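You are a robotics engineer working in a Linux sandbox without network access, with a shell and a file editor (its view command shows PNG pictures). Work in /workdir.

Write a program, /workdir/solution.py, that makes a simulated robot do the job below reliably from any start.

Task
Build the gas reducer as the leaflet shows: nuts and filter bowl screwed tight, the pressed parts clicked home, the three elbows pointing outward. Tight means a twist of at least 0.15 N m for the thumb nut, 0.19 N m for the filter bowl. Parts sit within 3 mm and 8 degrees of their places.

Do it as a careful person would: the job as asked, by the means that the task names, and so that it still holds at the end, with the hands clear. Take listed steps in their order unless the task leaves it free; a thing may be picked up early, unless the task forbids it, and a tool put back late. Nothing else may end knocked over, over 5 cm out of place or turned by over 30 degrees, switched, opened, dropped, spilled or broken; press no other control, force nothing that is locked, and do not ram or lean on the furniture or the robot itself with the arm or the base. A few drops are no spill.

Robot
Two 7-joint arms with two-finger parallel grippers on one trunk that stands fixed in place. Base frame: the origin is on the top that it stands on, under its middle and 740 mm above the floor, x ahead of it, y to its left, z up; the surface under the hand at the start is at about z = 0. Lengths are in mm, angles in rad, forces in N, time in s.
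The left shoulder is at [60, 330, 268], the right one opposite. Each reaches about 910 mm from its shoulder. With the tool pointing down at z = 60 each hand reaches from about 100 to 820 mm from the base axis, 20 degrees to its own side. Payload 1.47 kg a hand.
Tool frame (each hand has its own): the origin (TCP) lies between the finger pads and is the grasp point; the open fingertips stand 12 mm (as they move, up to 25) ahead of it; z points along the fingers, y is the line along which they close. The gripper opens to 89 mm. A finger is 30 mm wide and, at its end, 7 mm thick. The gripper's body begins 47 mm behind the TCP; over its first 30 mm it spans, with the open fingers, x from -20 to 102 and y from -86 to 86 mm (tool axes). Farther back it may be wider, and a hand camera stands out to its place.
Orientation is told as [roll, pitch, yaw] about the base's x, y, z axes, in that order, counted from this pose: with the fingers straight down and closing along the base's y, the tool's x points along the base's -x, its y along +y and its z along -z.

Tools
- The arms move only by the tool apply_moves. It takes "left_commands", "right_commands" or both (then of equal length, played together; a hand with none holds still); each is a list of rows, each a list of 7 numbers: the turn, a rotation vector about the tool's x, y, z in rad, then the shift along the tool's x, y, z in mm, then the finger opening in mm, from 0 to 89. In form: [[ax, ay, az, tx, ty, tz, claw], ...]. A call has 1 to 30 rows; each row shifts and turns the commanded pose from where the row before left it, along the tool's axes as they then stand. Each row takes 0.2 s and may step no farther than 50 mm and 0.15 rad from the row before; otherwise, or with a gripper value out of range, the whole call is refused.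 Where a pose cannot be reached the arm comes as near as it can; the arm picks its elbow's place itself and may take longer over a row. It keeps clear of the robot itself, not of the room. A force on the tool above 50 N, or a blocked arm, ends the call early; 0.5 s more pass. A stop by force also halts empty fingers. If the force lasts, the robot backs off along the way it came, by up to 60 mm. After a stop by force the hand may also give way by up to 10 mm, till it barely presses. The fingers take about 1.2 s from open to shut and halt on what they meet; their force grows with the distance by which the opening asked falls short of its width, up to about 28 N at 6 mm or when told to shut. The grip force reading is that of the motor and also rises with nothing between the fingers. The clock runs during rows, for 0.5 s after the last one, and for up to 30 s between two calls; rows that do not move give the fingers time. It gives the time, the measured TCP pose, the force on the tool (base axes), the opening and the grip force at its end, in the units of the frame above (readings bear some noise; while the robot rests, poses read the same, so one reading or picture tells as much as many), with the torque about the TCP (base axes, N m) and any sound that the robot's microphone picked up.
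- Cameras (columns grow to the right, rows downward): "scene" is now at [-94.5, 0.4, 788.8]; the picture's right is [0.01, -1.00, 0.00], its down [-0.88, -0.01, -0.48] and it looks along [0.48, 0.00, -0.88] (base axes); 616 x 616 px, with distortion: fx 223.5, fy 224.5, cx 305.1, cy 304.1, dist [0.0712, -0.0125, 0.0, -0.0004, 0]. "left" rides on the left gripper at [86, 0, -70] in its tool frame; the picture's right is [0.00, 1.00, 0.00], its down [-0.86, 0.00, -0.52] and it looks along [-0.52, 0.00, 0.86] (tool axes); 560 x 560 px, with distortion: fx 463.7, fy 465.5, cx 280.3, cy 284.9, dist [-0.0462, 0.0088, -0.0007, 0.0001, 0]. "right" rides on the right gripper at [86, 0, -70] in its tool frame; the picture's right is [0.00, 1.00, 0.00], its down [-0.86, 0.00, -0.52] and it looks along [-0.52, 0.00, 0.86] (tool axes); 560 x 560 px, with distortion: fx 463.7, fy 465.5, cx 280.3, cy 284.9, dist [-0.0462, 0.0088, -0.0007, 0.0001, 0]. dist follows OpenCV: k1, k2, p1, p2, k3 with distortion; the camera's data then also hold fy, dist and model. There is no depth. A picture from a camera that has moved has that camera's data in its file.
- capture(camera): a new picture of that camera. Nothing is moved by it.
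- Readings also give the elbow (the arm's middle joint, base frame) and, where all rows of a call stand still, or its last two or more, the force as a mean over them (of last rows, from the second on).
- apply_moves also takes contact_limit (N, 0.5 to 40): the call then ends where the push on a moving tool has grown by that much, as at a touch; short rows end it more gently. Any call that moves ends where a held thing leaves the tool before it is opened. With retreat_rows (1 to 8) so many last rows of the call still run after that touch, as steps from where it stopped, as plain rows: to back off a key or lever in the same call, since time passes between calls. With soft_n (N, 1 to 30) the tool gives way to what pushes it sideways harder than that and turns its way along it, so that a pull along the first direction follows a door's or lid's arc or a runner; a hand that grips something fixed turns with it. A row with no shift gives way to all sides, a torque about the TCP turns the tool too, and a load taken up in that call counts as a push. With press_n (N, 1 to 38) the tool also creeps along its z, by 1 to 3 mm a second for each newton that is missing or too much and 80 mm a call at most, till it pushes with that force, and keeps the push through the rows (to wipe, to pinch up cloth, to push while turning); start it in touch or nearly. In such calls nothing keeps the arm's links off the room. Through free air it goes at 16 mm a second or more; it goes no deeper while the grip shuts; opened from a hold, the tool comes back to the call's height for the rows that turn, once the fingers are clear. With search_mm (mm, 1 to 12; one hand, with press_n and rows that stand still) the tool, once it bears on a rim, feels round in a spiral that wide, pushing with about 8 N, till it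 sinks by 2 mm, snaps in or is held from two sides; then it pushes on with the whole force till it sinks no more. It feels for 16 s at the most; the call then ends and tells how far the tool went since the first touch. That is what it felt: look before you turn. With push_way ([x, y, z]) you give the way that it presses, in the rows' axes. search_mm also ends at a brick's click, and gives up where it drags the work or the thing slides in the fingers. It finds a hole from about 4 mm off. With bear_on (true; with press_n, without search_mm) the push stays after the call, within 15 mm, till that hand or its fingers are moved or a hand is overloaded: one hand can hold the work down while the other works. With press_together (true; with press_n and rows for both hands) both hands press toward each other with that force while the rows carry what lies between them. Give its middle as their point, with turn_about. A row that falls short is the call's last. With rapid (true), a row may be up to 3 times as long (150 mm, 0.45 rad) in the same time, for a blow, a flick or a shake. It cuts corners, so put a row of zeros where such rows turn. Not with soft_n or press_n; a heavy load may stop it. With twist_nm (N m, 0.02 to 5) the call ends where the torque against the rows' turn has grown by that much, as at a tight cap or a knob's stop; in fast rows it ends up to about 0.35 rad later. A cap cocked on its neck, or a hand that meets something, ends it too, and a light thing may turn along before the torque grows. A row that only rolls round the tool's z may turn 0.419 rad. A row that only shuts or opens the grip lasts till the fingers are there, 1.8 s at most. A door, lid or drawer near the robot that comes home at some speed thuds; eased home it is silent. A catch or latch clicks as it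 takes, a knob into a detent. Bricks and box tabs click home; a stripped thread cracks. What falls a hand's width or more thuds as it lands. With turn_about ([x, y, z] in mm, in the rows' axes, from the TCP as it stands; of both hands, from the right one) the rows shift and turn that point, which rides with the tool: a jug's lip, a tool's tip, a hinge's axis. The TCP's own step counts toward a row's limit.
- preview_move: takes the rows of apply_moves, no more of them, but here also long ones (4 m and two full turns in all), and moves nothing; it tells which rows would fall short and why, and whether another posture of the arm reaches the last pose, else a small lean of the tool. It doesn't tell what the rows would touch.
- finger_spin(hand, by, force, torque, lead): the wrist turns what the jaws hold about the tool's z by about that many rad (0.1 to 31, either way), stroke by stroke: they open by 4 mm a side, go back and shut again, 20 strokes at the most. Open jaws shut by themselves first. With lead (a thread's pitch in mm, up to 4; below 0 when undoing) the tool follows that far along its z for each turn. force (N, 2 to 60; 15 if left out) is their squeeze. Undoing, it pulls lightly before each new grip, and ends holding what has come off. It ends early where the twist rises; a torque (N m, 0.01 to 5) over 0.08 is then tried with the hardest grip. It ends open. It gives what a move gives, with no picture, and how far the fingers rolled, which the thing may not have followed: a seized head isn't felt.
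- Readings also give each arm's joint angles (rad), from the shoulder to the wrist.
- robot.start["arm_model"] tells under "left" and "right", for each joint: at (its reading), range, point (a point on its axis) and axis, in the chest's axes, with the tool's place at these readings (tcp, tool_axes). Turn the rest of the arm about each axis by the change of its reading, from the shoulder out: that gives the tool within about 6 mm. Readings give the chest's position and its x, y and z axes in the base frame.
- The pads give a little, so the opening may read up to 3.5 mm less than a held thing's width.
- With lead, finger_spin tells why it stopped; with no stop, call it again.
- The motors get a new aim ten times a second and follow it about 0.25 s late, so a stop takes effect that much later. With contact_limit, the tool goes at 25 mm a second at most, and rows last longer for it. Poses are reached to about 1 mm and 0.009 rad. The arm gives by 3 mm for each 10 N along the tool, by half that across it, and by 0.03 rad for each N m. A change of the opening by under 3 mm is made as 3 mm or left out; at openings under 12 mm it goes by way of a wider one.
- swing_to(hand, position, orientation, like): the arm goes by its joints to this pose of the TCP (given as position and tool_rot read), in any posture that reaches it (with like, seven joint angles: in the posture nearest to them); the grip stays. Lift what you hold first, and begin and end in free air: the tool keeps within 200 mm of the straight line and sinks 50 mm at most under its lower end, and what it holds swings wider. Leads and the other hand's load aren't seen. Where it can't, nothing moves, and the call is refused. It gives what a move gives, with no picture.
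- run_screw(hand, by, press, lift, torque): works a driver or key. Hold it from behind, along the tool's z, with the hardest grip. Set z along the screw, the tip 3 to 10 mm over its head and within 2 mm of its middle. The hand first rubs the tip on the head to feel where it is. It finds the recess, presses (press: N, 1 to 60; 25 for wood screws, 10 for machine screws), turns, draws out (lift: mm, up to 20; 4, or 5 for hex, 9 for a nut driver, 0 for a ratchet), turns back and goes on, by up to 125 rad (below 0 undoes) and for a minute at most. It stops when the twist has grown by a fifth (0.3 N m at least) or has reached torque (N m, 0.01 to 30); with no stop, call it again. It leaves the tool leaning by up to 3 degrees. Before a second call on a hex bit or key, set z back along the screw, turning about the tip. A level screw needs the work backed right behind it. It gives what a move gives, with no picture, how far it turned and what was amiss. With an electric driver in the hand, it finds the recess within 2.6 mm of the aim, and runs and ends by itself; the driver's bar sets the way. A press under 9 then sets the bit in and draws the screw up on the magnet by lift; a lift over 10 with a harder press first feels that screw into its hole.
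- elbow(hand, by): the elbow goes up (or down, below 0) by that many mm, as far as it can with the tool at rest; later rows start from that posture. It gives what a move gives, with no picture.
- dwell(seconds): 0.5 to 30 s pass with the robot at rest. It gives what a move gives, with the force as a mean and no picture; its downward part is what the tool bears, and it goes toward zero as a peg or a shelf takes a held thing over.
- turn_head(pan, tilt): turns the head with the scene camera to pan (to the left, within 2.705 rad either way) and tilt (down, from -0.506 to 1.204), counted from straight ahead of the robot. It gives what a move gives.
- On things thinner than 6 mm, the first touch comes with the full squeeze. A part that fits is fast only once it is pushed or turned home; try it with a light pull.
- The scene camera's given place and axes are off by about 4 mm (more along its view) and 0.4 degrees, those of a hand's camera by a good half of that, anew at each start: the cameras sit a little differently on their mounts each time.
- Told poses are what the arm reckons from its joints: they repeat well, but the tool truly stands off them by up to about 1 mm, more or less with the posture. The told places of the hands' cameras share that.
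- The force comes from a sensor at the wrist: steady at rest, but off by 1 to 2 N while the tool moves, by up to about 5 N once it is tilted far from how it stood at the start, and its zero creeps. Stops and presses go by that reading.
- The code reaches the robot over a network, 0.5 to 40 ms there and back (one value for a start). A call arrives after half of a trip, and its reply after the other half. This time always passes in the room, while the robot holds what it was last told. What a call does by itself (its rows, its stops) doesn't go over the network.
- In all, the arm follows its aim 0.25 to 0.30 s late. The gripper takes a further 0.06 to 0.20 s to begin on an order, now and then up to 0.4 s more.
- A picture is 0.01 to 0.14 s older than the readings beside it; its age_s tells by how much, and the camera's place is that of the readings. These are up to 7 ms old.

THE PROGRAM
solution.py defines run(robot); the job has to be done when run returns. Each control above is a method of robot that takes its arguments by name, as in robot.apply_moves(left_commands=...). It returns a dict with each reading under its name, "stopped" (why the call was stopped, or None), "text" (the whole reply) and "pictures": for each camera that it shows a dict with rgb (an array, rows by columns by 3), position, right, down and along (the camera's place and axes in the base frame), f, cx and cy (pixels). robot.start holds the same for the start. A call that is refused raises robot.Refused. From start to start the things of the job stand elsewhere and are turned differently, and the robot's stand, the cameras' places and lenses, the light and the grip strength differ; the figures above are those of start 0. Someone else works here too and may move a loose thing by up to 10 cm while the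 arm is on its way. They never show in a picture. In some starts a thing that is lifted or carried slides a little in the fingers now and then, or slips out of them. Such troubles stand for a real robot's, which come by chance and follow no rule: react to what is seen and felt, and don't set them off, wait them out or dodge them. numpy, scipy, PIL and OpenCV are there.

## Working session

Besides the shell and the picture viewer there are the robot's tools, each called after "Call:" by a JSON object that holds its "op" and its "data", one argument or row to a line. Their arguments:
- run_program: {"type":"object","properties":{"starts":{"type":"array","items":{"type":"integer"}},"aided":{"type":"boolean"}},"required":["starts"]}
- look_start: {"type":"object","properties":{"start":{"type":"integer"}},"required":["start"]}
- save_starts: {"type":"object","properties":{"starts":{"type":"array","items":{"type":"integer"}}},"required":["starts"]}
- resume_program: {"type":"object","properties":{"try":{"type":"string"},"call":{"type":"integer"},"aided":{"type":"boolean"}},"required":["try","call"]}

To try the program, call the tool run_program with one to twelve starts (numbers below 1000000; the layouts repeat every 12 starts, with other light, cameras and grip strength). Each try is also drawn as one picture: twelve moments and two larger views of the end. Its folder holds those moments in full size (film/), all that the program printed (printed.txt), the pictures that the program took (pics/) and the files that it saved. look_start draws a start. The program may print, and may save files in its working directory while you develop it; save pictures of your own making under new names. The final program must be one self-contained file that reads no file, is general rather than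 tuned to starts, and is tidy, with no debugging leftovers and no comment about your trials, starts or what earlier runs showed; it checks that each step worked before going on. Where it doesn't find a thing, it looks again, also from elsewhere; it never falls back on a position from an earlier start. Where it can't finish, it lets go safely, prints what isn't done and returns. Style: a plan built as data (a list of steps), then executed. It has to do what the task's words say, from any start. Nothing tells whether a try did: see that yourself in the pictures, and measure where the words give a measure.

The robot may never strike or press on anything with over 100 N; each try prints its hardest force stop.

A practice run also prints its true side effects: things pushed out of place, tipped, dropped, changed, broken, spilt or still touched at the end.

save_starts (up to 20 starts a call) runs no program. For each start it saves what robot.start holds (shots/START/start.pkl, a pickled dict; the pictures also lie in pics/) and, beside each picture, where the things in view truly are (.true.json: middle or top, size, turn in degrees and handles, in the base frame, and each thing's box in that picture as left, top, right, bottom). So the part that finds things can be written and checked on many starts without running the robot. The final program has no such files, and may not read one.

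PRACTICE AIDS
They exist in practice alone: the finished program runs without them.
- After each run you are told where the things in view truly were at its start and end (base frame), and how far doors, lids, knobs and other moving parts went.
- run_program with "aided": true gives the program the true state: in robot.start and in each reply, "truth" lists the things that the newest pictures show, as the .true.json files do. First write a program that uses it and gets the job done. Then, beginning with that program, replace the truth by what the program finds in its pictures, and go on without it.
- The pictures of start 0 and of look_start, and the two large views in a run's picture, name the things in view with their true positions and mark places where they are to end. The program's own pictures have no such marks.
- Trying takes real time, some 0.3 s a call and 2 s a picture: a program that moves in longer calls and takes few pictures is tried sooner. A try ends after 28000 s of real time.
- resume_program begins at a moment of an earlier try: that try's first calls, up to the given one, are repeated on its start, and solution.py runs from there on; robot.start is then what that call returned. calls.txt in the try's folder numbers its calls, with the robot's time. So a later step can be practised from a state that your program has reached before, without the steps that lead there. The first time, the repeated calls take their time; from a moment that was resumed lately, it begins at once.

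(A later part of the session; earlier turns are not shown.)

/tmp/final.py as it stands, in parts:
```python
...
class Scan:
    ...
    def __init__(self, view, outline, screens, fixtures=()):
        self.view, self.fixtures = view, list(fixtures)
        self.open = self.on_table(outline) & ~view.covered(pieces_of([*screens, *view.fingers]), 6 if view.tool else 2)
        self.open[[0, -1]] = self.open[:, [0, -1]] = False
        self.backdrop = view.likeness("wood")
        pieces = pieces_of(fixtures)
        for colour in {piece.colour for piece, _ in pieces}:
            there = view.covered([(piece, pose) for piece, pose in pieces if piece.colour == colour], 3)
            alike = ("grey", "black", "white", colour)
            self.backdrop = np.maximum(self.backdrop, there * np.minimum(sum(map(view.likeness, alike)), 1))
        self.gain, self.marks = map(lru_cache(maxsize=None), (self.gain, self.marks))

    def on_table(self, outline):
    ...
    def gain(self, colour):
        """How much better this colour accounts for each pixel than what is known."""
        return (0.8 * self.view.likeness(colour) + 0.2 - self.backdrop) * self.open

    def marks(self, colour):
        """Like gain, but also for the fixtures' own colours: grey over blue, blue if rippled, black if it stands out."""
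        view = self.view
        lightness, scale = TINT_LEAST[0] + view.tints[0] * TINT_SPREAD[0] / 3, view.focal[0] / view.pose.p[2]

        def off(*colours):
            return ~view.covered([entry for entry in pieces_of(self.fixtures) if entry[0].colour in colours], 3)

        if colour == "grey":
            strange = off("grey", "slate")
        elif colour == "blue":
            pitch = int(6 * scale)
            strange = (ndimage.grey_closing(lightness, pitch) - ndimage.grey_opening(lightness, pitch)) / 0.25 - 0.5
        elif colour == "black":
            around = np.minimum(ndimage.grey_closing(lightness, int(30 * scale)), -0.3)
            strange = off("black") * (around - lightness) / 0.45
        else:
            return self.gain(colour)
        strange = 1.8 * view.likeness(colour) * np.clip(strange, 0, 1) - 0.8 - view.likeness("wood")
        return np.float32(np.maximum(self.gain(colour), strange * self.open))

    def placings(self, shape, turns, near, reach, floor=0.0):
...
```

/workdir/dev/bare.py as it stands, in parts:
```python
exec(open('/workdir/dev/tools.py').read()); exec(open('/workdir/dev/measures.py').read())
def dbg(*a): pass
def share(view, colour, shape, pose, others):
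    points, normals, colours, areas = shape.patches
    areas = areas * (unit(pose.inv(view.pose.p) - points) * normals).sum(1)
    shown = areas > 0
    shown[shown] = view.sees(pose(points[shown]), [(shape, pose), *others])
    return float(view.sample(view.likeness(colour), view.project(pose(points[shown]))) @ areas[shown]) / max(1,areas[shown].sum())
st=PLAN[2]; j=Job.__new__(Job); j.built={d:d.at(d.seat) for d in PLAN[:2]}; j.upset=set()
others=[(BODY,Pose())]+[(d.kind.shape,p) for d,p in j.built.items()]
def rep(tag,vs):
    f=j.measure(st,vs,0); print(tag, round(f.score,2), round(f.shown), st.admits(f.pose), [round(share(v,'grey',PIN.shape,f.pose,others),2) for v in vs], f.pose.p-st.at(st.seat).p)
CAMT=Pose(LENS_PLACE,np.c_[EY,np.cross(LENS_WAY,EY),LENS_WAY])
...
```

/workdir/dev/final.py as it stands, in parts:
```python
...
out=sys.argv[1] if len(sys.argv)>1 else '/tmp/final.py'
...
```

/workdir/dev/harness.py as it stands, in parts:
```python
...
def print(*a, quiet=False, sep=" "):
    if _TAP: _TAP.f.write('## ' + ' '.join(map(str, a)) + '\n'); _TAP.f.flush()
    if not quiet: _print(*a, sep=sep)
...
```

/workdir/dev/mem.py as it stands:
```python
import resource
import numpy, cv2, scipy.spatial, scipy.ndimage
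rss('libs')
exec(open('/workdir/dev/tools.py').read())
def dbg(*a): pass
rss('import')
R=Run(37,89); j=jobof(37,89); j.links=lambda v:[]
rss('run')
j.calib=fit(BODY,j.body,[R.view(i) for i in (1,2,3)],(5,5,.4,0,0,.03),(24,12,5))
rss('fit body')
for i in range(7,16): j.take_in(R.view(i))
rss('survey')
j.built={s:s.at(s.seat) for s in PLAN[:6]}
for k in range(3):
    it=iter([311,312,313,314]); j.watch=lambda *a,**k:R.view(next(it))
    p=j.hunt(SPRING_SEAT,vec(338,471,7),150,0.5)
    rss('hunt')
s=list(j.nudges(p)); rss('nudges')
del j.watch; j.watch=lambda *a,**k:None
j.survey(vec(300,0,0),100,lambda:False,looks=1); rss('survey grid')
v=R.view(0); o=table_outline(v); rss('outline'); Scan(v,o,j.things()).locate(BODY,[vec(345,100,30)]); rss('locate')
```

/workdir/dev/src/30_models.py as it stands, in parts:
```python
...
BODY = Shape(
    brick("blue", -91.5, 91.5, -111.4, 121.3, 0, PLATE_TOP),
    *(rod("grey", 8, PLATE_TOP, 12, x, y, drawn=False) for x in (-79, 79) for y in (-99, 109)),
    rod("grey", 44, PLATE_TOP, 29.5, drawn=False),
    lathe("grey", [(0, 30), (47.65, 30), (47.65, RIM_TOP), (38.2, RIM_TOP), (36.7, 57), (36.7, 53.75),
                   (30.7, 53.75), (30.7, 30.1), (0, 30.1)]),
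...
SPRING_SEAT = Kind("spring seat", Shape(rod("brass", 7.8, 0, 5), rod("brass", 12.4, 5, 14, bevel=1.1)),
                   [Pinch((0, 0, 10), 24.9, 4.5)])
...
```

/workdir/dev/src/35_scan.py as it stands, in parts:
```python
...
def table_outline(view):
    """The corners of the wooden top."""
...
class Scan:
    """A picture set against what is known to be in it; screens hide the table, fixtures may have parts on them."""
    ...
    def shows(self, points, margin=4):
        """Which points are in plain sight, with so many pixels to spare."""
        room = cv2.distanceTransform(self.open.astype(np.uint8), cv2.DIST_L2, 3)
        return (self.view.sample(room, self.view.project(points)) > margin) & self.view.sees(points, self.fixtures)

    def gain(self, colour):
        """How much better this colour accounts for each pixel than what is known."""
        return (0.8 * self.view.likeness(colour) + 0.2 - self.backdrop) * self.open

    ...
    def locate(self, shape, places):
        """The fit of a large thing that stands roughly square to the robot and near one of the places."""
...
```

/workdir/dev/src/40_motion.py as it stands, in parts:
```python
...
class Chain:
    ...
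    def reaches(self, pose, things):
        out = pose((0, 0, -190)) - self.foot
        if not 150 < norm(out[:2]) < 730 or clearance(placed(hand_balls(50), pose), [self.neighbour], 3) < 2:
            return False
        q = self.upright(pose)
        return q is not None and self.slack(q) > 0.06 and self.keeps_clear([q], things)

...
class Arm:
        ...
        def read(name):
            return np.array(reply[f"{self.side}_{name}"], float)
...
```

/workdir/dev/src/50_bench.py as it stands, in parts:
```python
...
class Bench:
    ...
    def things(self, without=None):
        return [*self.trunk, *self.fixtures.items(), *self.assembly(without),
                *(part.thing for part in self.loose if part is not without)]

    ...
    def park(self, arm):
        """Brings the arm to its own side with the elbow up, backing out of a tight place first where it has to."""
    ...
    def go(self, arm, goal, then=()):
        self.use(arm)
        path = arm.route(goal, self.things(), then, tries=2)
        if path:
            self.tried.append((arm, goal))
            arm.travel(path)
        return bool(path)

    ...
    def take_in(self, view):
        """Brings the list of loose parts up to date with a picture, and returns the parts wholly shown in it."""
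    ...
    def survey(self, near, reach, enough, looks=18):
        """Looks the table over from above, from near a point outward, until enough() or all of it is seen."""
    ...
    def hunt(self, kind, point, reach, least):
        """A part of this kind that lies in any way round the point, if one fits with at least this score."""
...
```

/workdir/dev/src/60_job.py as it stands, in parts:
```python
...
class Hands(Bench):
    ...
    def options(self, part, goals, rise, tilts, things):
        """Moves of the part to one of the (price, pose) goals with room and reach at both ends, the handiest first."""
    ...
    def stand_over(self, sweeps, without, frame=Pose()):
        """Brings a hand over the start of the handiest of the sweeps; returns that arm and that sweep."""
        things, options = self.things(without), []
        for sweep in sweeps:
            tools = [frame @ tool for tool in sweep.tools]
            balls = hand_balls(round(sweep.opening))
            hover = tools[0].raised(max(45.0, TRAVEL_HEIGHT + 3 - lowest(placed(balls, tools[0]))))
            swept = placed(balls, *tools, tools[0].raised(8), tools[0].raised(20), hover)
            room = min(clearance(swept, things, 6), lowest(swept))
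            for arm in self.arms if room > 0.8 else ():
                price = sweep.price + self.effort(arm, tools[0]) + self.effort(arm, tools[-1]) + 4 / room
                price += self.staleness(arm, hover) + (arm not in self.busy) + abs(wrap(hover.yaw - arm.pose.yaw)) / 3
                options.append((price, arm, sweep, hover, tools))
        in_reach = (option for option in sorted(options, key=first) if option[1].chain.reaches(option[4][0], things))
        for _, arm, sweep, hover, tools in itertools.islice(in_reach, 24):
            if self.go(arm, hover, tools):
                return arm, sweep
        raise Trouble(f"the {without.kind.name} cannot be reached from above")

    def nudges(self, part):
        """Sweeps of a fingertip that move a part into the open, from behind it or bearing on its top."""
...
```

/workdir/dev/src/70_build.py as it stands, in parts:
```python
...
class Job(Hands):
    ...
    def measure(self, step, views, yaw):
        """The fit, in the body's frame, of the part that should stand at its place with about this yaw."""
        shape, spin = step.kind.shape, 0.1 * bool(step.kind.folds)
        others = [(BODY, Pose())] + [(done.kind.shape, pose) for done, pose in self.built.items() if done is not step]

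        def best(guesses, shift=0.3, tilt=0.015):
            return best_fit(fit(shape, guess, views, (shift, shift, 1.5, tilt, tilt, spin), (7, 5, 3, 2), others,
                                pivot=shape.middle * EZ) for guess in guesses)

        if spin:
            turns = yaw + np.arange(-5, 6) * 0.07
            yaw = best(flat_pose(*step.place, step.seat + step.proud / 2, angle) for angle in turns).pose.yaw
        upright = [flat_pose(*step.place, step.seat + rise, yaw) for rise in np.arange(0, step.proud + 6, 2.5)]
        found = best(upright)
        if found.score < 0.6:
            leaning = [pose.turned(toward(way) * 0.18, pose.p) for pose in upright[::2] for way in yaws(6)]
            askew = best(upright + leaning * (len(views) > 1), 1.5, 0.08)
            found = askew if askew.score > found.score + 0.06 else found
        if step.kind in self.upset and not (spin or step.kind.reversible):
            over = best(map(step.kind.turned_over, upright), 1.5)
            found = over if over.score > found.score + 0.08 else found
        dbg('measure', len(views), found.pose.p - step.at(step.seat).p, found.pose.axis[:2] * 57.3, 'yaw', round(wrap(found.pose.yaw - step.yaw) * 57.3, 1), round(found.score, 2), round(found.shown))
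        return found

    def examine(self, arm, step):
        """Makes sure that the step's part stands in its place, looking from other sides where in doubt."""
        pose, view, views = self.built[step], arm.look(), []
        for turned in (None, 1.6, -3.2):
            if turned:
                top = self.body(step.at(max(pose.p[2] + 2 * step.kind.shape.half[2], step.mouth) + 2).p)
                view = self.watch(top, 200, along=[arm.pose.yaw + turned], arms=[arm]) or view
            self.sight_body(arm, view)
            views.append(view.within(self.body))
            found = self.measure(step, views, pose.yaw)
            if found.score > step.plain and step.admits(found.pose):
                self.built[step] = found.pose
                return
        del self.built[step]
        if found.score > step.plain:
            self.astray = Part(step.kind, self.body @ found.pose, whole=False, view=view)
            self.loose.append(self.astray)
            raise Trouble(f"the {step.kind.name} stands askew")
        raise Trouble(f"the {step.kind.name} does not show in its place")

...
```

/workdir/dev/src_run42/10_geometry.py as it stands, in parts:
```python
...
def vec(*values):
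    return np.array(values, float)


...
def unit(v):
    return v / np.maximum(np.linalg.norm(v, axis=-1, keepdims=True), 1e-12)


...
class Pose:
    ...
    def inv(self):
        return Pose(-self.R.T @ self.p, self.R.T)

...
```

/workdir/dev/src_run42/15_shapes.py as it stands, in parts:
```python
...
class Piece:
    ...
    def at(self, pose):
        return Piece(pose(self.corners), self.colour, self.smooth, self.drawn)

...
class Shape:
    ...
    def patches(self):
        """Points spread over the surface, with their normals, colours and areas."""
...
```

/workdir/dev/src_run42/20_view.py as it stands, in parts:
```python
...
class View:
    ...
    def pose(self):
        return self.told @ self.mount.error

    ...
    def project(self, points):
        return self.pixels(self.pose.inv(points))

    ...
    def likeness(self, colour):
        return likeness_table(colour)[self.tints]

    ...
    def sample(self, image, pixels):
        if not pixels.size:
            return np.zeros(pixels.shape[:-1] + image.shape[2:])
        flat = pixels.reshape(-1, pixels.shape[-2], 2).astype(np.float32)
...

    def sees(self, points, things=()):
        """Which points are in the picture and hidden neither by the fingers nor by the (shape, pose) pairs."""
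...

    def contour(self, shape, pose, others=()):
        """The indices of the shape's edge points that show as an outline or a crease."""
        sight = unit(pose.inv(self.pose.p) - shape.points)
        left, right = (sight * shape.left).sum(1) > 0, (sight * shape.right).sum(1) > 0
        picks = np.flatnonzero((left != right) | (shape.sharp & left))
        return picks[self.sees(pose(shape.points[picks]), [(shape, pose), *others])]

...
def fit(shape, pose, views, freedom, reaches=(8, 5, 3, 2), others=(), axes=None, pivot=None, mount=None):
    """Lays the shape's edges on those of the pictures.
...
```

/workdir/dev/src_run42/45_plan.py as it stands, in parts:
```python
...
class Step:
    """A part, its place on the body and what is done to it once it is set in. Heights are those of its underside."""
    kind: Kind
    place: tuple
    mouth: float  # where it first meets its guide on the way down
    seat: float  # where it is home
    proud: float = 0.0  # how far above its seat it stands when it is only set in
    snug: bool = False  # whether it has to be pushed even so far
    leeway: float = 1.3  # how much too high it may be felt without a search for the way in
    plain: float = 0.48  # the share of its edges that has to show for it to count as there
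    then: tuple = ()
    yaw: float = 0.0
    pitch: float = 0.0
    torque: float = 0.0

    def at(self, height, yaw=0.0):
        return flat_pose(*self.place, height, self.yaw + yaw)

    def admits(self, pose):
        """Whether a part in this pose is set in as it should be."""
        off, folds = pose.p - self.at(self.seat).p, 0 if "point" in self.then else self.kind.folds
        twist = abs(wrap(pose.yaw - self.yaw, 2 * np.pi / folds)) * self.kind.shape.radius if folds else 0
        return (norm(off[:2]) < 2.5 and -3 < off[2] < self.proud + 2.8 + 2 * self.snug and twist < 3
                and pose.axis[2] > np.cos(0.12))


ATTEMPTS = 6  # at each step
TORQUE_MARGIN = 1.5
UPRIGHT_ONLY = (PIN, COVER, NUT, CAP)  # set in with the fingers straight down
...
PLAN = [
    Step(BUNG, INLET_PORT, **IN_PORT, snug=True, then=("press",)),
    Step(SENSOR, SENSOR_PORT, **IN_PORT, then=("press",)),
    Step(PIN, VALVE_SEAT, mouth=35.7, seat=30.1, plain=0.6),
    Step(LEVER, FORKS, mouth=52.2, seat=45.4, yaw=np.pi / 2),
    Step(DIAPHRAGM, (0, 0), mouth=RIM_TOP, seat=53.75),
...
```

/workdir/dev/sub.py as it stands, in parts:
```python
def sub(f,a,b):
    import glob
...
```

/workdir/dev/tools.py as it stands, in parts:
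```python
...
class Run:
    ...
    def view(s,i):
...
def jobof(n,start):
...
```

```bash
cd /workdir; awk '{printf "%s:%s:%s ", $1,$2,substr($4,1,4)} END{print ""}' <(tail -230 runs/042_start100/calls.txt); cat dev/src/40_motion.py
```

```text
923:2363.7:capt 924:2366.2:appl 925:2367.5:appl 926:2367.9:prev 927:2373.1:appl 928:2373.1:capt 929:2373.9:appl 930:2376.8:appl 931:2378.4:appl 932:2379.9:appl 933:2382.7:appl 934:2382.7:prev 935:2384.1:appl 936:2384.1:capt 937:2385.3:prev 938:2385.3:prev 939:2388.0:appl 940:2388.0:capt 941:2389.2:appl 942:2392.3:appl 943:2392.3:capt 944:2394.8:appl 945:2396.1:appl 946:2396.4:prev 947:2401.9:appl 948:2401.9:capt 949:2403.0:appl 950:2404.3:appl 951:2410.9:appl 952:2413.1:appl 953:2414.4:appl 954:2415.8:appl 955:2417.1:appl 956:2418.5:appl 957:2419.8:appl 958:2421.4:appl 959:2424.1:appl 960:2424.1:capt 961:2424.5:prev 962:2426.4:appl 963:2426.5:capt 964:2428.1:appl 965:2428.8:appl 966:2431.0:appl 967:2504.9:fing 968:2508.8:appl 969:2521.2:fing 970:2523.1:appl 971:2523.2:capt 972:2523.7:prev 973:2526.5:appl 974:2526.5:capt 975:2527.4:prev 976:2531.4:appl 977:2531.4:prev 978:2531.4:prev 979:2538.2:appl 980:2539.9:appl 981:2539.9:capt 982:2541.0:appl 983:2544.2:appl 984:2544.2:capt 985:2546.6:appl 986:2547.9:appl 987:2548.1:prev 988:2553.6:appl 989:2553.6:capt 990:2554.6:appl 991:2555.9:appl 992:2562.6:appl 993:2579.9:appl 994:2581.3:appl 995:2582.6:appl 996:2584.0:appl 997:2585.3:appl 998:2588.1:appl 999:2588.1:capt 1000:2600.0:appl 1001:2600.1:prev 1002:2606.4:appl 1003:2610.5:swin 1004:2611.0:prev 1005:2617.7:appl 1006:2618.6:appl 1007:2618.7:capt 1008:2620.6:appl 1009:2621.3:appl 1010:2623.4:appl 1011:2625.5:appl 1012:2629.2:appl 1013:2630.8:appl 1014:2633.5:appl 1015:2633.5:capt 1016:2634.3:prev 1017:2636.6:appl 1018:2636.6:capt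 1019:2638.7:appl 1020:2640.2:appl 1021:2642.5:appl 1022:2644.6:appl 1023:2646.7:appl 1024:2648.9:appl 1025:2651.0:appl 1026:2652.4:appl 1027:2653.7:appl 1028:2655.0:appl 1029:2656.4:appl 1030:2657.7:appl 1031:2659.3:appl 1032:2661.2:appl 1033:2661.2:capt 1034:2661.8:prev 1035:2663.0:appl 1036:2663.0:capt 1037:2665.1:prev 1038:2665.2:prev 1039:2672.9:prev 1040:2672.9:prev 1041:2678.0:appl 1042:2678.0:capt 1043:2679.2:appl 1044:2682.4:appl 1045:2682.4:capt 1046:2685.4:appl 1047:2686.7:appl 1048:2686.9:prev 1049:2692.2:appl 1050:2692.2:capt 1051:2693.4:appl 1052:2696.5:appl 1053:2697.7:appl 1054:2699.2:appl 1055:2702.0:appl 1056:2702.1:prev 1057:2703.2:appl 1058:2703.2:capt 1059:2703.8:prev 1060:2708.1:appl 1061:2711.2:swin 1062:2711.7:prev 1063:2711.7:prev 1064:2718.2:appl 1065:2719.6:appl 1066:2719.6:capt 1067:2720.9:appl 1068:2724.1:appl 1069:2724.2:capt 1070:2726.5:appl 1071:2727.8:appl 1072:2727.9:prev 1073:2733.0:appl 1074:2733.1:capt 1075:2733.9:appl 1076:2735.3:appl 1077:2737.1:appl 1078:2740.0:appl 1079:2741.3:appl 1080:2744.0:appl 1081:2744.1:capt 1082:2745.3:prev 1083:2749.0:appl 1084:2749.0:capt 1085:2751.2:appl 1086:2751.9:appl 1087:2754.1:appl 1088:2755.6:appl 1089:2757.9:appl 1090:2759.5:appl 1091:2762.2:appl 1092:2762.3:capt 1093:2763.3:prev 1094:2767.5:appl 1095:2767.5:capt 1096:2769.6:appl 1097:2771.1:appl 1098:2773.1:appl 1099:2775.3:appl 1100:2777.4:appl 1101:2779.6:appl 1102:2781.7:appl 1103:2783.0:appl 1104:2784.4:appl 1105:2785.7:appl 1106:2787.1:appl 1107:2788.6:appl 1108:2790.5:appl 1109:2790.6:capt 1110:2791.6:prev 1111:2793.8:appl 1112:2793.8:capt 1113:2794.6:prev 1114:2794.6:prev 1115:2801.2:appl 1116:2802.1:appl 1117:2802.1:capt 1118:2803.2:appl 1119:2806.3:appl 1120:2806.4:capt 1121:2809.9:appl 1122:2811.2:appl 1123:2811.3:prev 1124:2818.0:appl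 1125:2819.4:appl 1126:2819.4:capt 1127:2820.7:appl 1128:2822.0:appl 1129:2823.8:appl 1130:2827.3:appl 1131:2828.6:appl 1132:2831.4:appl 1133:2831.4:capt 1134:2832.3:prev 1135:2834.2:appl 1136:2834.2:capt 1137:2836.3:appl 1138:2837.9:appl 1139:2839.7:appl 1140:2841.8:appl 1141:2844.0:appl 1142:2846.1:appl 1143:2848.2:appl 1144:2849.6:appl 1145:2850.9:appl 1146:2852.3:appl 1147:2853.8:appl 1148:2855.8:appl 1149:2855.8:capt 1150:2856.4:prev 1151:2860.9:appl 1152:2862.7:swin 
# ---------------------------------------------------------------- the hand and what it must not meet

TRAVEL_HEIGHT = 62.0  # over the tallest loose part, wherever it may have been put
SWING_HEIGHT = 240.0  # from here up the arm may go by its joints


class Trouble(Exception):
    """A step did not go as meant; it may be tried again."""


def tip_reach(opening):
    """How far the fingertips stand ahead of the TCP."""
    return float(np.sqrt(55.0 ** 2 - (opening / 2 - 9) ** 2) - 30.0)


@lru_cache(maxsize=64)
def hand_balls(opening):
    """Balls (x, y, z, radius) in the tool frame that outline the hand."""
    tip, half = tip_reach(opening), opening / 2
    balls = []
    for side in (-1, 1):
        balls += [(x, side * (half + 3.3), tip - back, 3.4)
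                  for x in np.linspace(-11.8, 11.8, 7) for back in (3.2, 7, 12, 19, 27, 36)]
        balls += [(x, side * (half + 9.8), tip - back, 3.3) for x in (-7, 0, 7) for back in (12, 17, 23, 30, 37)]
        balls += [(x, side * (half + 11), tip - 47, 7) for x in (-9, 0, 9)]
        balls += [(0, side * (half + out), tip - back, 9) for out, back in ((24, 61), (40, 71), (32, 86))]
    balls += [(0, y, z, r) for z, r, wide in ((-70, 24, 29), (-95, 31, 22), (-125, 38, 10)) for y in (-wide, 0, wide)]
    balls += [(-44, y, z, 15) for y in (-7, 7) for z in (-92, -110)]
    balls += [(95, 0, -85, 20), (72, 0, -102, 12), (52, 0, -115, 12)]
    balls += [(0, 0, -160, 46), (0, 0, -200, 51), (0, 0, -242, 54)]
    return np.array(balls, float)


def placed(balls, *poses):
    return np.vstack([np.c_[pose(balls[:, :3]), balls[:, 3]] for pose in poses])


def clearance(balls, things, enough=20.0):
    """The least gap between the balls and any of the (shape, pose) pairs, counted up to enough."""
    gap = enough
    for shape, pose in things:
        local = (balls[:, :3] - pose.p) @ pose.R
        near = (np.abs(local - shape.middle) - shape.half).max(1) < balls[:, 3] + gap
        if near.any():
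            distances, _ = shape.tree.query(local[near], distance_upper_bound=balls[near, 3].max() + gap)
            gap = min(gap, float((distances - balls[near, 3]).min()))
    return gap


def lowest(balls):
    return float((balls[:, 2] - balls[:, 3]).min())


# ---------------------------------------------------------------- arms

def straight(a, b, step=45.0, angle=0.14):
    """Poses from a (left out) to b, each within one row of the one before."""
    about = rotvec(a.R.T @ b.R)
    count = int(max(1, np.ceil(norm(b.p - a.p) / step), np.ceil(norm(about) / angle)))
    return [Pose(a.p + (b.p - a.p) * t, a.R @ turn(about * t)) for t in np.arange(1, count + 1) / count]


def through(poses, **limits):
    return [pose for a, b in zip(poses, poses[1:]) for pose in straight(a, b, **limits)]


class Chain:
    """The arm's kinematics. Like the arm itself, it follows a path with the least joint motion."""

    def __init__(self, model, chest):
        self.zero = np.array(model["at"], float)
        self.range = np.array(model["range"], float)
        self.points = chest(model["point"])
        self.axes = unit(np.array(model["axis"], float) @ chest.R.T)
        self.tool = chest @ Pose(model["tcp"], np.array(model["tool_axes"]).T)
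        self.foot = self.points[0] * (1, 1, 0)
        self.neighbour = SHOULDER_ZONE, Pose(self.foot * (1, -1, 0))

    def forward(self, q):
        R, t = np.eye(3), np.zeros(3)
        points, axes = np.empty((7, 3)), np.empty((7, 3))
        for i in range(7):
            points[i], axes[i] = R @ self.points[i] + t, R @ self.axes[i]
            R = R @ turn(self.axes[i] * (q[i] - self.zero[i]))
            t = points[i] - R @ self.points[i]
        return Pose(t, R) @ self.tool, points, axes

    def solve(self, q, goal, tidy=0):
        """Joints near q that reach the goal; for the first tidy rounds the elbow is also drawn upright."""
        for i in range(tidy + 12):
            tool, points, axes = self.forward(q)
            error = np.r_[(goal.p - tool.p) / 1000, cv2.Rodrigues(goal.R @ tool.R.T)[0].ravel()]
            if i >= tidy and norm(error) < 3e-4:
                return q
            J = np.r_[np.cross(axes, tool.p - points).T / 1000, axes.T]
            wish = -0.3 * q * (0, 0, 1, 0, 0, 0, 0) * (i < tidy)
            step = wish + J.T @ np.linalg.solve(J @ J.T + 1e-5 * np.eye(6), error - J @ wish)
            q = q + step * min(1.0, 0.5 / max(norm(step), 1e-9))
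        return None

    def slack(self, q):
        """How far the joints are from their limits, the arm from stretched, and the wrist from over the shoulder."""
        wrist = self.forward(q)[1][5] - self.foot
        return min(*(q - self.range[:, 0]), *(self.range[:, 1] - q), q[3] - 0.45, (norm(wrist[:2]) - 100) / 300)

    @staticmethod
    def sprawl(q):
        """How far the elbow lies over to one side, from 0 for upright to 1 for level."""
        return abs(np.sin(q[1]) * np.sin(q[2]))

    def follow(self, q, poses):
        """The joints along a path, or None where it runs into a limit."""
        track, least = [], min(0.04, self.slack(q) - 0.005)
        for pose in poses:
            before, q = q, self.solve(q, pose)
            if q is None or np.abs(q - before).max() > 0.7 or self.slack(q) < least:
                return None
            track.append(q)
        return track

    def keeps_clear(self, track, things):
        balls = []
        for q in track:
            elbow, wrist, flange = self.forward(q)[1][[3, 5, 6]]
            balls += [(*point, 72) for point in np.linspace(elbow, wrist, 5)] + [(*flange, 55)]
        return lowest(np.array(balls)) > 15 and clearance(np.array(balls), things, 6) > 5

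    def upright(self, pose):
        """The joints that give the pose with the elbow up, if any do."""
        q = vec(heading(pose((0, 0, -190)) - self.foot), 0.2, 0, 2.0, 0, 1.0, self.polar(pose)[5] - np.pi)
        q[[0, 6]] *= self.axes[0, 2], -self.axes[0, 2]
        return self.solve(q, pose, tidy=8)

    def reaches(self, pose, things):
        out = pose((0, 0, -190)) - self.foot
        if not 150 < norm(out[:2]) < 730 or clearance(placed(hand_balls(50), pose), [self.neighbour], 3) < 2:
            return False
        q = self.upright(pose)
        return q is not None and self.slack(q) > 0.06 and self.keeps_clear([q], things)

    def polar(self, pose):
        """Radius, bearing and height about the arm's foot; then the tool's lean and roll from that bearing."""
        out = pose.p - self.foot
        bearing = heading(out)
        R = turn(-EZ * bearing) @ pose.R
        lean = swing(-EZ, R[:, 2])
        roll = Pose(R=lean.T @ R).yaw % (2 * np.pi)
        return vec(norm(out[:2]), bearing, out[2], *rotvec(lean)[:2], roll)

    def from_polar(self, values):
        radius, bearing, height, lean_x, lean_y, roll = values
        B = turn(EZ * bearing)
        return Pose(self.foot + B @ vec(radius, 0, height), B @ turn((lean_x, lean_y, 0)) @ attitude(roll))

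    def crowding(self, poses):
        """By how much the hand comes nearer to the other arm or to the head's pole than the robot likes."""
        palms = np.array([pose((15, 0, -90))[:2] for pose in poses])
        posts = ((self.foot[:2] * (1, -1), 215), (np.zeros(2), 150))
        return np.array([max(0.0, room - np.linalg.norm(palms - post, axis=1).min()) for post, room in posts])

    def arcs(self, start, goal, laps):
        """Ways round the arm's foot from start to goal, the low and short ones first."""
        a, b = self.polar(start), self.polar(goal)
        b[5] += 2 * np.pi * laps
        courses = [[a, b]]
        for rise in (0, 50, 110, 200):
            over_a, over_b = a.copy(), b.copy()
            over_a[2] = over_b[2] = max(a[2], b[2]) + rise
            ring = [np.r_[340, over_a[1:]], np.r_[340, over_b[1:]]]
            courses += [[a, over_a, over_b, b], [a, *ring, b], [a, over_a, *ring, over_b, b]]
        for stations in courses:
            poses = [start]
            for u, v in zip(stations, stations[1:]):
                d = v - u
                length = norm((d[0], d[1] * max(u[0], v[0]), d[2]))
                count = int(np.ceil(max(length / 44, norm((d[3], d[4], d[5] + d[1])) / 0.125) - 0.01))
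                poses += [self.from_polar(u + d * (i + 1) / count) for i in range(count)]
            yield through(poses) or [goal]


class Arm:
    def __init__(self, robot, side):
        self.robot, self.side = robot, side
        start = robot.start
        chest = Pose(start["chest position"], np.array(start["chest axes"]).T)
        self.chain = Chain(start["arm_model"][side], chest)
        self.sign = float(np.sign(self.chain.foot[1]))
        self.mount = Mount()
        self.load = None  # the part in the fingers, with its pose in the tool frame
        self.clicks = 0
        self.trail = []  # the last way travelled
        self.note(start)
        self.unloaded = self.force  # the force reading before the last touch
        self.claw = min(89.0, self.width)

    def note(self, reply):
        def read(name):
            return np.array(reply[f"{self.side}_{name}"], float)
        self.pose = Pose(read("position"), Rotation.from_euler("xyz", read("tool_rot")).as_matrix() @ DOWN)
        self.q, self.force, self.width = read("joint angles"), read("wrist_force"), float(read("grip_width"))
        self.aim = self.pose  # the commanded pose, from which rows count
        heard, stopped = reply["text"].partition("heard:")[2].partition("\n")[0], reply.get("stopped") or ""
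        self.clicks += "snap" in heard or "click" in heard
        self.overloaded = "passed its limit" in stopped
        if "left the tool" in stopped:
            self.load = None
        return reply

    def rows(self, poses):
        steps = [a.inv @ b for a, b in zip([self.aim] + poses, poses)]
        return [[*map(float, rotvec(step.R)), *map(float, step.p), float(self.claw)] for step in steps]

    def send(self, rows, **options):
        for i in range(0, len(rows), 30):
            aim, batch = self.aim, rows[i:i + 30]
            for row in batch:
                aim = aim @ Pose(row[3:6], turn(row[:3]))
            reply = self.note(self.robot.apply_moves(**{f"{self.side}_commands": batch}, **options))
            if reply["stopped"] or "out of reach" in reply["text"]:
                break
            if np.any([row[:6] for row in batch[-2:]]):
                self.aim = aim
        return reply

    def still(self, count):
        return [[0.0] * 6 + [float(self.claw)]] * count

    def line(self, goal, step=45.0, rest=0, **options):
        return self.send(self.rows(straight(self.aim, goal, step)) + self.still(rest), **options)

    def rise(self, by, rest=0):
        return self.line(self.aim.raised(by), step=15, rest=rest)

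    def feel(self, goal):
        """Creeps toward the goal and tells whether a touch stopped it."""
        self.unloaded = self.force
        return bool(self.line(goal, step=1.2, contact_limit=3)["stopped"])

    def push(self, force):
        """Presses down. The arm gives outward under load, so the push is aimed a little toward its foot."""
        way = unit(0.3 * unit((self.chain.foot - self.pose.p) * (1, 1, 0)) - EZ)
        return self.send(self.still(8), press_n=force, push_way=(way @ self.pose.R).tolist())

    def relax(self):
        """Gives way till the tool bears no more than it did before the touch."""
        for _ in range(6):
            if norm(self.force - self.unloaded) > 1.6 and not self.overloaded:
                self.line(self.aim.shifted((self.force - self.unloaded) * (0.2, 0.2, 0.36)), rest=3)

    def grip(self, opening):
        self.claw = float(np.clip(opening, 0, 89))
        return self.send(self.still(3))

    def look(self):
        picture = self.robot.capture(camera=self.side)["pictures"][self.side]
        return View(picture, self.mount, self.pose, self.width)

    def links(self, with_hand=True):
        """The arm as a row of (shape, pose) pairs."""
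        joints = np.vstack([self.chain.forward(self.q)[1][[1, 2, 3, 5, 6]], self.pose((0, 0, -60))])
        joints = joints if with_hand else joints[:3]
        points = np.r_[joints, spread(joints[:-1], joints[1:], 60)[0]]
        return [(ARM_FOOT, Pose(self.chain.foot))] + [(ARM_LINK, Pose(point)) for point in points]

    def outline(self):
        balls = np.vstack([hand_balls(opening) for opening in {round(self.width), round(max(self.width, self.claw))}])
        return np.r_[balls, placed(self.load.kind.shape.balls, self.load.pose)] if self.load else balls

    def permits(self, *legs):
        """Asks the robot whether it would keep clear of itself on these legs of a path."""
        legs = [leg for leg in legs if leg]
        stride = sum(map(len, legs)) // (30 - len(legs)) + 1
        poses = [pose for leg in legs for pose in leg[::-stride][::-1]]
        try:
            reply = self.robot.preview_move(**{f"{self.side}_commands": self.rows(poses)})
        except self.robot.Refused:
            return False
        return "fall short" not in reply["text"]

    def routes(self, goal, things, then=(), start=None, outline=None):
        """Clear ways to the goal, each with its straight sequel through the poses in then and the last joints."""
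        pose, q = start or (self.aim, self.q)
        outline = self.outline() if outline is None else outline
        ends, things = placed(outline, pose, goal), [*things, self.chain.neighbour]
        room, height = clearance(ends, things, 16) - 1.5, min(lowest(ends) - 2, TRAVEL_HEIGHT)
        onward, crowding = through([goal, *then]), self.chain.crowding([pose, goal]) + 4
        roll = self.chain.polar(goal)[5] - self.chain.polar(pose)[5]
        for laps in (0, -np.sign(roll)):
            for path in self.chain.arcs(pose, goal, laps):
                if (self.chain.crowding(path) > crowding).any():
                    continue
                swept = placed(outline, *through([pose] + path, step=14))
                if lowest(swept) < height or clearance(swept, things, room + 0.1) < room:
                    continue
                track = self.chain.follow(q, path + onward)
                if track and self.chain.keeps_clear(track[::-2], things):
                    yield path, onward, track[-1]
                elif laps:
                    break

    def route(self, goal, things, then=(), tries=12):
        ways = itertools.islice(self.routes(goal, things, then), tries)
        return next((path for path, onward, _ in ways if self.permits(path, onward)), None)

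    def travel(self, path, rest=2):
        self.trail = [self.aim] + path
        reply = self.send(self.rows(path) + self.still(rest))
        if reply["stopped"]:
            raise Trouble(f"the {self.side} arm was stopped: {reply['stopped']}")
        if norm(self.pose.p - path[-1].p) > 12 or norm(rotvec(self.pose.R.T @ path[-1].R)) > 0.08:
            raise Trouble(f"the {self.side} arm fell short")

    def way_back(self, things):
        """The end of the last way travelled, backward, as far as it is clear."""
        if not self.trail:
            return []
        here = int(np.argmin([norm(pose.p - self.aim.p) + 200 * norm(pose.R - self.aim.R) for pose in self.trail]))
        lift, outline = max(0.0, self.aim.p[2] - self.trail[here].p[2]), self.outline()
        path, self.trail = through([self.aim] + [pose.raised(lift) for pose in self.trail[here::-1][:10]]), []
        return list(itertools.takewhile(lambda pose: clearance(placed(outline, pose), things) > 10
                                        and lowest(placed(outline, pose)) > TRAVEL_HEIGHT - 10, path))

    def way_out(self, things):
        """A short straight way toward the open room ahead of the arm."""
        ahead, outline = unit(vec(400, 0.6 * self.chain.foot[1], 350) - self.aim.p), self.outline()
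        room = clearance(placed(outline, self.aim), things, 10) - 1
        for way in (ahead, unit(ahead + EZ), EX, EZ):
            path = straight(self.aim, self.aim.shifted(90 * way), 15)
            if clearance(placed(outline, *path), things, 10) > room and self.permits(path):
                return path
        return []

    @property
    def drift(self):
        """How far the joints have strayed from the posture with the elbow up and the wrist bent down."""
        like = self.chain.upright(self.pose)
        return 0.0 if like is None else np.abs(like - self.q)[:3].max() + 2 * (self.q[5] < -0.3)

    def swing(self, goal):
        """Goes by its joints to the goal and into that posture, if the robot finds a way."""
        angles = Rotation.from_matrix(goal.R @ DOWN).as_euler("xyz")
        with suppress(self.robot.Refused):
            self.note(self.robot.swing_to(hand=self.side, position=goal.p.tolist(), orientation=angles.tolist(),
                                          like=self.chain.upright(goal).tolist()))
```

```bash
cd /workdir; cat dev/sub.py; cat > /tmp/e1.py <<'EOF'
exec(open('/workdir/dev/sub.py').read())
sub('45', '''    plain: float = 0.48  # the share of its edges that has to show for it to count as there
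''', '''    bare: str = ""  # a colour that shows only while it is missing, where its place alone has much the same edges
''')
sub('45', 'seat=30.1, plain=0.6)', 'seat=30.1, bare="grey")')
sub('45', 'ATTEMPTS = 6  # at each step\n', 'ATTEMPTS = 8  # at each step\nPLAIN = 0.48  # the share of its edges that has to show for a part to count as there\n')
sub('20', '''    def contour(self, shape, pose, others=()):''', '''    def patches(self, shape, pose, others):
        """The pixel, the index of the colour and the apparent area of each patch of the shape that shows."""
        points, normals, colours, areas = shape.patches
        areas = areas * (unit(pose.inv(self.pose.p) - points) * normals).sum(1)
        shown = areas > 0
        shown[shown] = self.sees(pose(points[shown]), [(shape, pose), *others])
        return self.project(pose(points[shown])), colours[shown], areas[shown]

    def share(self, colour, shape, pose, others):
        """How much of where the shape should show has this colour."""
        pixels, _, areas = self.patches(shape, pose, others)
        return float(self.sample(self.likeness(colour), pixels) @ areas / max(areas.sum(), 1))

    def contour(self, shape, pose, others=()):''')
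sub('35', '''        points, normals, colours, areas = shape.patches
        areas = areas * (unit(pose.inv(self.view.pose.p) - points) * normals).sum(1)
        shown = areas > 0
        shown[shown] = self.view.sees(pose(points[shown]), [(shape, pose), *self.fixtures])
        pixels = self.view.project(pose(points[shown]))
        gains = sum(self.view.sample(gain(name), pixels) * (colours[shown] == k)
                    for k, name in enumerate(shape.palette))
        return float(gains @ areas[shown]), float(areas[shown].sum())
''', '''        pixels, colours, areas = self.view.patches(shape, pose, self.fixtures)
        gains = sum(self.view.sample(gain(name), pixels) * (colours == k) for k, name in enumerate(shape.palette))
        return float(gains @ areas), float(areas.sum())
''')
sub('70', '''            found = over if over.score > found.score + 0.08 else found
''', '''            found = over if over.score > found.score + 0.08 else found
        if step.bare:
            found.score -= max(view.share(step.bare, shape, found.pose, others) for view in views)
''')
sub('70', 'if found.score > step.plain and step.admits', 'if found.score > PLAIN and step.admits')
sub('70', '        if found.score > step.plain:\n', '        if found.score > PLAIN:\n')
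sub('60', '''        in_reach = (option for option in sorted(options, key=first) if option[1].chain.reaches(option[4][0], things))
        for _, arm, sweep, hover, tools in itertools.islice(in_reach, 24):
            if self.go(arm, hover, tools):
                return arm, sweep
''', '''        options.sort(key=first)
        for _ in range(2):
            in_reach = (option for option in options if option[1].chain.reaches(option[4][0], things))
            for _, arm, sweep, hover, tools in itertools.islice(in_reach, 24):
                if self.go(arm, hover, tools):
                    return arm, sweep
            for arm in self.busy:
                self.park(arm)
''')
EOF
python3 /tmp/e1.py; python3 dev/mem.py; python3 dev/bare.py | awk '{print $1,$2,$3,$4,$5}' | paste - - - - | head -14
```

```text
def sub(f,a,b):
    import glob
    f=glob.glob('/workdir/dev/src/'+f+'*')[0]
    s=open(f).read(); assert s.count(a)==1,(f,a,s.count(a)); open(f,'w').write(s.replace(a,b))

def cut(f,a,b,new):
    import glob
    f=glob.glob('/workdir/dev/src/'+f+'*')[0]; s=open(f).read(); assert s.count(a)==1,(a,s.count(a)); i=s.index(a); j=s.index(b,i) if b else len(s); open(f,'w').write(s[:i]+new+s[j:])
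libs now 78 peak 78
import now 93 peak 93
run now 98 peak 98
fit body now 151 peak 178
survey now 276 peak 275
hunt now 318 peak 318
hunt now 318 peak 318
hunt now 318 peak 318
nudges now 325 peak 325
survey grid now 325 peak 325
outline now 325 peak 325
locate now 346 peak 346
84 there 0.67 223 True	84 absent 0.17 152 True	84 absent cal 0.0 388	84 absent cal -0.22 227
85 there 0.76 223 True	85 absent -0.08 181 True	85 absent cal 0.05 389	85 absent cal -0.28 172
86 there 0.9 231 True	86 absent -0.08 181 True	86 absent cal -0.2 313	86 absent cal -0.29 233
87 there 0.75 215 True	87 absent 0.0 0 True	87 absent cal -0.05 367	87 absent cal -0.17 171
88 there 0.83 233 True	88 absent 0.01 191 True	88 absent cal -0.16 336	88 absent cal -0.25 179
89 there 0.7 215 True	89 absent 0.0 0 True	89 absent cal -0.15 328	89 absent cal -0.29 173
90 there 0.76 229 True	90 absent -0.05 174 True	90 absent cal -0.14 301	90 absent cal -0.33 225
91 there 0.77 226 True	91 absent -0.06 172 True	91 absent cal -0.03 389	91 absent cal -0.41 191
92 there 0.81 225 True	92 absent 0.12 188 True	92 absent cal 0.04 392	92 absent cal -0.28 166
93 there 0.83 217 True	93 absent 0.0 0 True	93 absent cal 0.03 358	93 absent cal -0.2 164
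94 there 0.75 224 True	94 absent 0.0 0 True	94 absent cal 0.02 441	94 absent cal -0.26 170
95 there 0.65 218 True	95 absent 0.0 0 True	95 absent cal 0.04 450	95 absent cal -0.38 231
['/workdir/runs/042_start106/pics/223_right.png', '/workdir/runs/042_start106/pics/226_right.png', '/workdir/runs/042_start106/pics/232_right.png', '/workdir/runs/042_start106/pics/238_right.png', '/workdir/runs/042_start106/pics/241_right.png',	106 0.01 231 True [np.float64(0.36)]	106 0.12 456 True [np.float64(0.35),	106 0.14 650 True [np.float64(0.35),
```

```bash
cd /workdir; cat > /tmp/m2.py <<'EOF'
import tracemalloc,gc
exec(open('/workdir/dev/tools.py').read())
def dbg(*a): pass
R=Run(37,89); j=jobof(37,89); j.links=lambda v:[]
tracemalloc.start()
def rep(tag):
    c,p=tracemalloc.get_traced_memory(); print('==',tag,c>>20,'peak',p>>20); tracemalloc.reset_peak()
    for s in tracemalloc.take_snapshot().statistics('lineno')[:5]: print('   ',s)
j.calib=fit(BODY,j.body,[R.view(i) for i in (1,2,3)],(5,5,.4,0,0,.03),(24,12,5)); rep('fit')
for i in range(7,16): j.take_in(R.view(i))
rep('survey'); gc.collect(); rep('gc')
j.built={s:s.at(s.seat) for s in PLAN[:6]}
it=iter([311,312,313,314]); j.watch=lambda *a,**k:R.view(next(it))
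p=j.hunt(SPRING_SEAT,vec(338,471,7),150,0.5); rep('hunt'); gc.collect()
s=list(j.nudges(p)); rep('nudges')
del j.watch; j.watch=lambda *a,**k:None
j.survey(vec(300,0,0),100,lambda:False,looks=1); rep('survey grid')
v=R.view(0); o=table_outline(v); rep('outline'); Scan(v,o,j.things()).locate(BODY,[vec(345,100,30)]); rep('locate')
EOF
python3 /tmp/m2.py 2>&1 | sed 's#/workdir/dev/src/##'; sed -n '/def hides/,/^$/p' dev/src/15_shapes.py
```

```text
== fit 0 peak 45
    15_shapes.py:92: size=236 KiB, count=15, average=15.7 KiB
    15_shapes.py:53: size=4864 B, count=28, average=174 B
== survey 181 peak 199
    35_scan.py:104: size=95.7 MiB, count=184, average=533 KiB
    20_view.py:98: size=28.7 MiB, count=16, average=1838 KiB
    20_view.py:38: size=19.6 MiB, count=34, average=591 KiB
    20_view.py:30: size=14.4 MiB, count=40, average=368 KiB
    35_scan.py:87: size=9801 KiB, count=16, average=613 KiB
== gc 23 peak 181
    20_view.py:38: size=19.6 MiB, count=34, average=591 KiB
    15_shapes.py:107: size=1383 KiB, count=90, average=15.4 KiB
    15_shapes.py:69: size=831 KiB, count=111, average=7670 B
    15_shapes.py:92: size=708 KiB, count=45, average=15.7 KiB
== hunt 67 peak 91
    20_view.py:38: size=24.3 MiB, count=43, average=578 KiB
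    20_view.py:98: size=14.4 MiB, count=8, average=1838 KiB
    20_view.py:30: size=7352 KiB, count=24, average=306 KiB
    35_scan.py:104: size=4900 KiB, count=8, average=613 KiB
    35_scan.py:87: size=4900 KiB, count=8, average=613 KiB
== nudges 59 peak 75
    20_view.py:38: size=24.3 MiB, count=42, average=591 KiB
    60_job.py:140: size=5873 KiB, count=3, average=1958 KiB
    15_shapes.py:107: size=4350 KiB, count=123, average=35.4 KiB
    10_geometry.py:64: size=4200 KiB, count=63506, average=68 B
    20_view.py:98: size=3675 KiB, count=2, average=1838 KiB
== survey grid 59 peak 101
    20_view.py:38: size=24.3 MiB, count=42, average=591 KiB
    60_job.py:140: size=5873 KiB, count=3, average=1958 KiB
    15_shapes.py:107: size=4350 KiB, count=123, average=35.4 KiB
    10_geometry.py:64: size=4200 KiB, count=63506, average=68 B
    20_view.py:98: size=3675 KiB, count=2, average=1838 KiB
== outline 66 peak 100
    20_view.py:38: size=24.3 MiB, count=42, average=591 KiB
    20_view.py:98: size=8122 KiB, count=4, average=2030 KiB
    60_job.py:140: size=5873 KiB, count=3, average=1958 KiB
    15_shapes.py:107: size=4350 KiB, count=123, average=35.4 KiB
    10_geometry.py:64: size=4200 KiB, count=63508, average=68 B
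== locate 73 peak 106
    20_view.py:38: size=24.3 MiB, count=42, average=591 KiB
    20_view.py:98: size=8122 KiB, count=4, average=2030 KiB
    60_job.py:140: size=5873 KiB, count=3, average=1958 KiB
    35_scan.py:104: size=4447 KiB, count=6, average=741 KiB
    15_shapes.py:107: size=4350 KiB, count=123, average=35.4 KiB
    def hides(self, eye, points):
        """Which points lie behind this shape as seen from the eye, all in the shape's own frame."""
        hidden = np.zeros(len(points), bool)
        sight = points - eye
        reach = np.linalg.norm(sight, axis=1)
        sight = sight / reach[:, None]
        near = np.flatnonzero(np.linalg.norm(np.cross(sight, self.middle - eye), axis=1) < self.radius)
        offsets = ((self.quads[:, 0] - eye) * self.normals).sum(1)
        facing = offsets < 0
        corners, normals, offsets = unit(self.quads[facing] - eye), self.normals[facing], offsets[facing]
        centres = unit(corners.sum(1))
        i, j = np.nonzero(sight[near] @ centres.T >= np.einsum("qck,qk->qc", corners, centres).min(1))
        i = near[i]
        walls = np.cross(corners, np.roll(corners, -1, 1))
        inside = (np.einsum("nck,nk->nc", walls[j], sight[i]) <= 1e-12).all(1)
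        slope = np.minimum((normals[j] * sight[i]).sum(1), -1e-9)
        hidden[i[inside & (offsets[j] / slope < reach[i] - 0.7)]] = True
        return hidden
```

```bash
cd /workdir; cat > /tmp/e2.py <<'EOF'
exec(open('/workdir/dev/sub.py').read())
sub('35', '''        self.gain, self.marks = map(lru_cache(maxsize=None), (self.gain, self.marks))
''', '''        self.gains, self.marked = {}, {}  # by colour
''')
sub('35', '''        return (0.8 * self.view.likeness(colour) + 0.2 - self.backdrop) * self.open

    def marks(self, colour):
        """Like gain, but also for the fixtures' colours: grey over blue, blue if rippled, black if it stands out."""
        view = self.view
''', '''        if colour not in self.gains:
            self.gains[colour] = (0.8 * self.view.likeness(colour) + 0.2 - self.backdrop) * self.open
        return self.gains[colour]

    def marks(self, colour):
        """Like gain, but also for the fixtures' colours: grey over blue, blue if rippled, black if it stands out."""
        if colour in self.marked:
            return self.marked[colour]
        view = self.view
''')
sub('35', '''        return np.float32(np.maximum(self.gain(colour), strange * self.open))
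''', '''        self.marked[colour] = np.float32(np.maximum(self.gain(colour), strange * self.open))
        return self.marked[colour]
''')
EOF
python3 /tmp/e2.py; python3 dev/mem.py; cat dev/final.py; python3 dev/final.py /workdir/solution.py; wc solution.py
```

```text
libs now 78 peak 78
import now 92 peak 93
run now 98 peak 98
fit body now 151 peak 178
survey now 191 peak 217
hunt now 217 peak 217
hunt now 228 peak 227
hunt now 228 peak 227
nudges now 234 peak 234
survey grid now 234 peak 234
outline now 234 peak 234
locate now 240 peak 240
"""Writes the clean program to the given path (default /tmp/final.py) and lints it."""
import glob,re,sys,ast,collections
parts=[]
for f in sorted(glob.glob('/workdir/dev/src/*.py')):
    parts.append('\n'.join(l for l in open(f).read().split('\n') if 'dbg(' not in l).strip('\n'))
s='\n\n\n'.join(parts)+'\n'
out=sys.argv[1] if len(sys.argv)>1 else '/tmp/final.py'
open(out,'w').write(s)
tree=ast.parse(s)
for i,l in enumerate(s.split('\n'),1):
    if len(l)>120: print('long',len(l),l)
    if l!=l.rstrip(): print('trailing',i)
words=collections.Counter(re.findall(r'[A-Za-z_]\w*',re.sub(r'"""[\s\S]*?"""|#.*','',s)))
for n in ast.walk(tree):
    names=[]
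    if isinstance(n,(ast.FunctionDef,ast.ClassDef)): names=[n.name]
    elif isinstance(n,ast.Name) and isinstance(n.ctx,ast.Store): names=[n.id]
    elif isinstance(n,ast.Attribute) and isinstance(n.ctx,ast.Store): names=[n.attr]
    elif isinstance(n,ast.alias): names=[(n.asname or n.name)]
    for k in names:
        if words[k]<2 and k!='run': print('unused',k)
    if isinstance(n,ast.FunctionDef):
        st={x.id for x in ast.walk(n) if isinstance(x,ast.Name) and isinstance(x.ctx,ast.Store)}|{a.arg for a in n.args.args}
        ld={x.id for x in ast.walk(n) if isinstance(x,ast.Name) and isinstance(x.ctx,ast.Load)}
        for k in st-ld-{'_','self'}: print('unused local',n.name,k)
print(len(s.split('\n')),'lines')
unused __call__
unused __matmul__
2473 lines
  2472  15224 126397 solution.py
```

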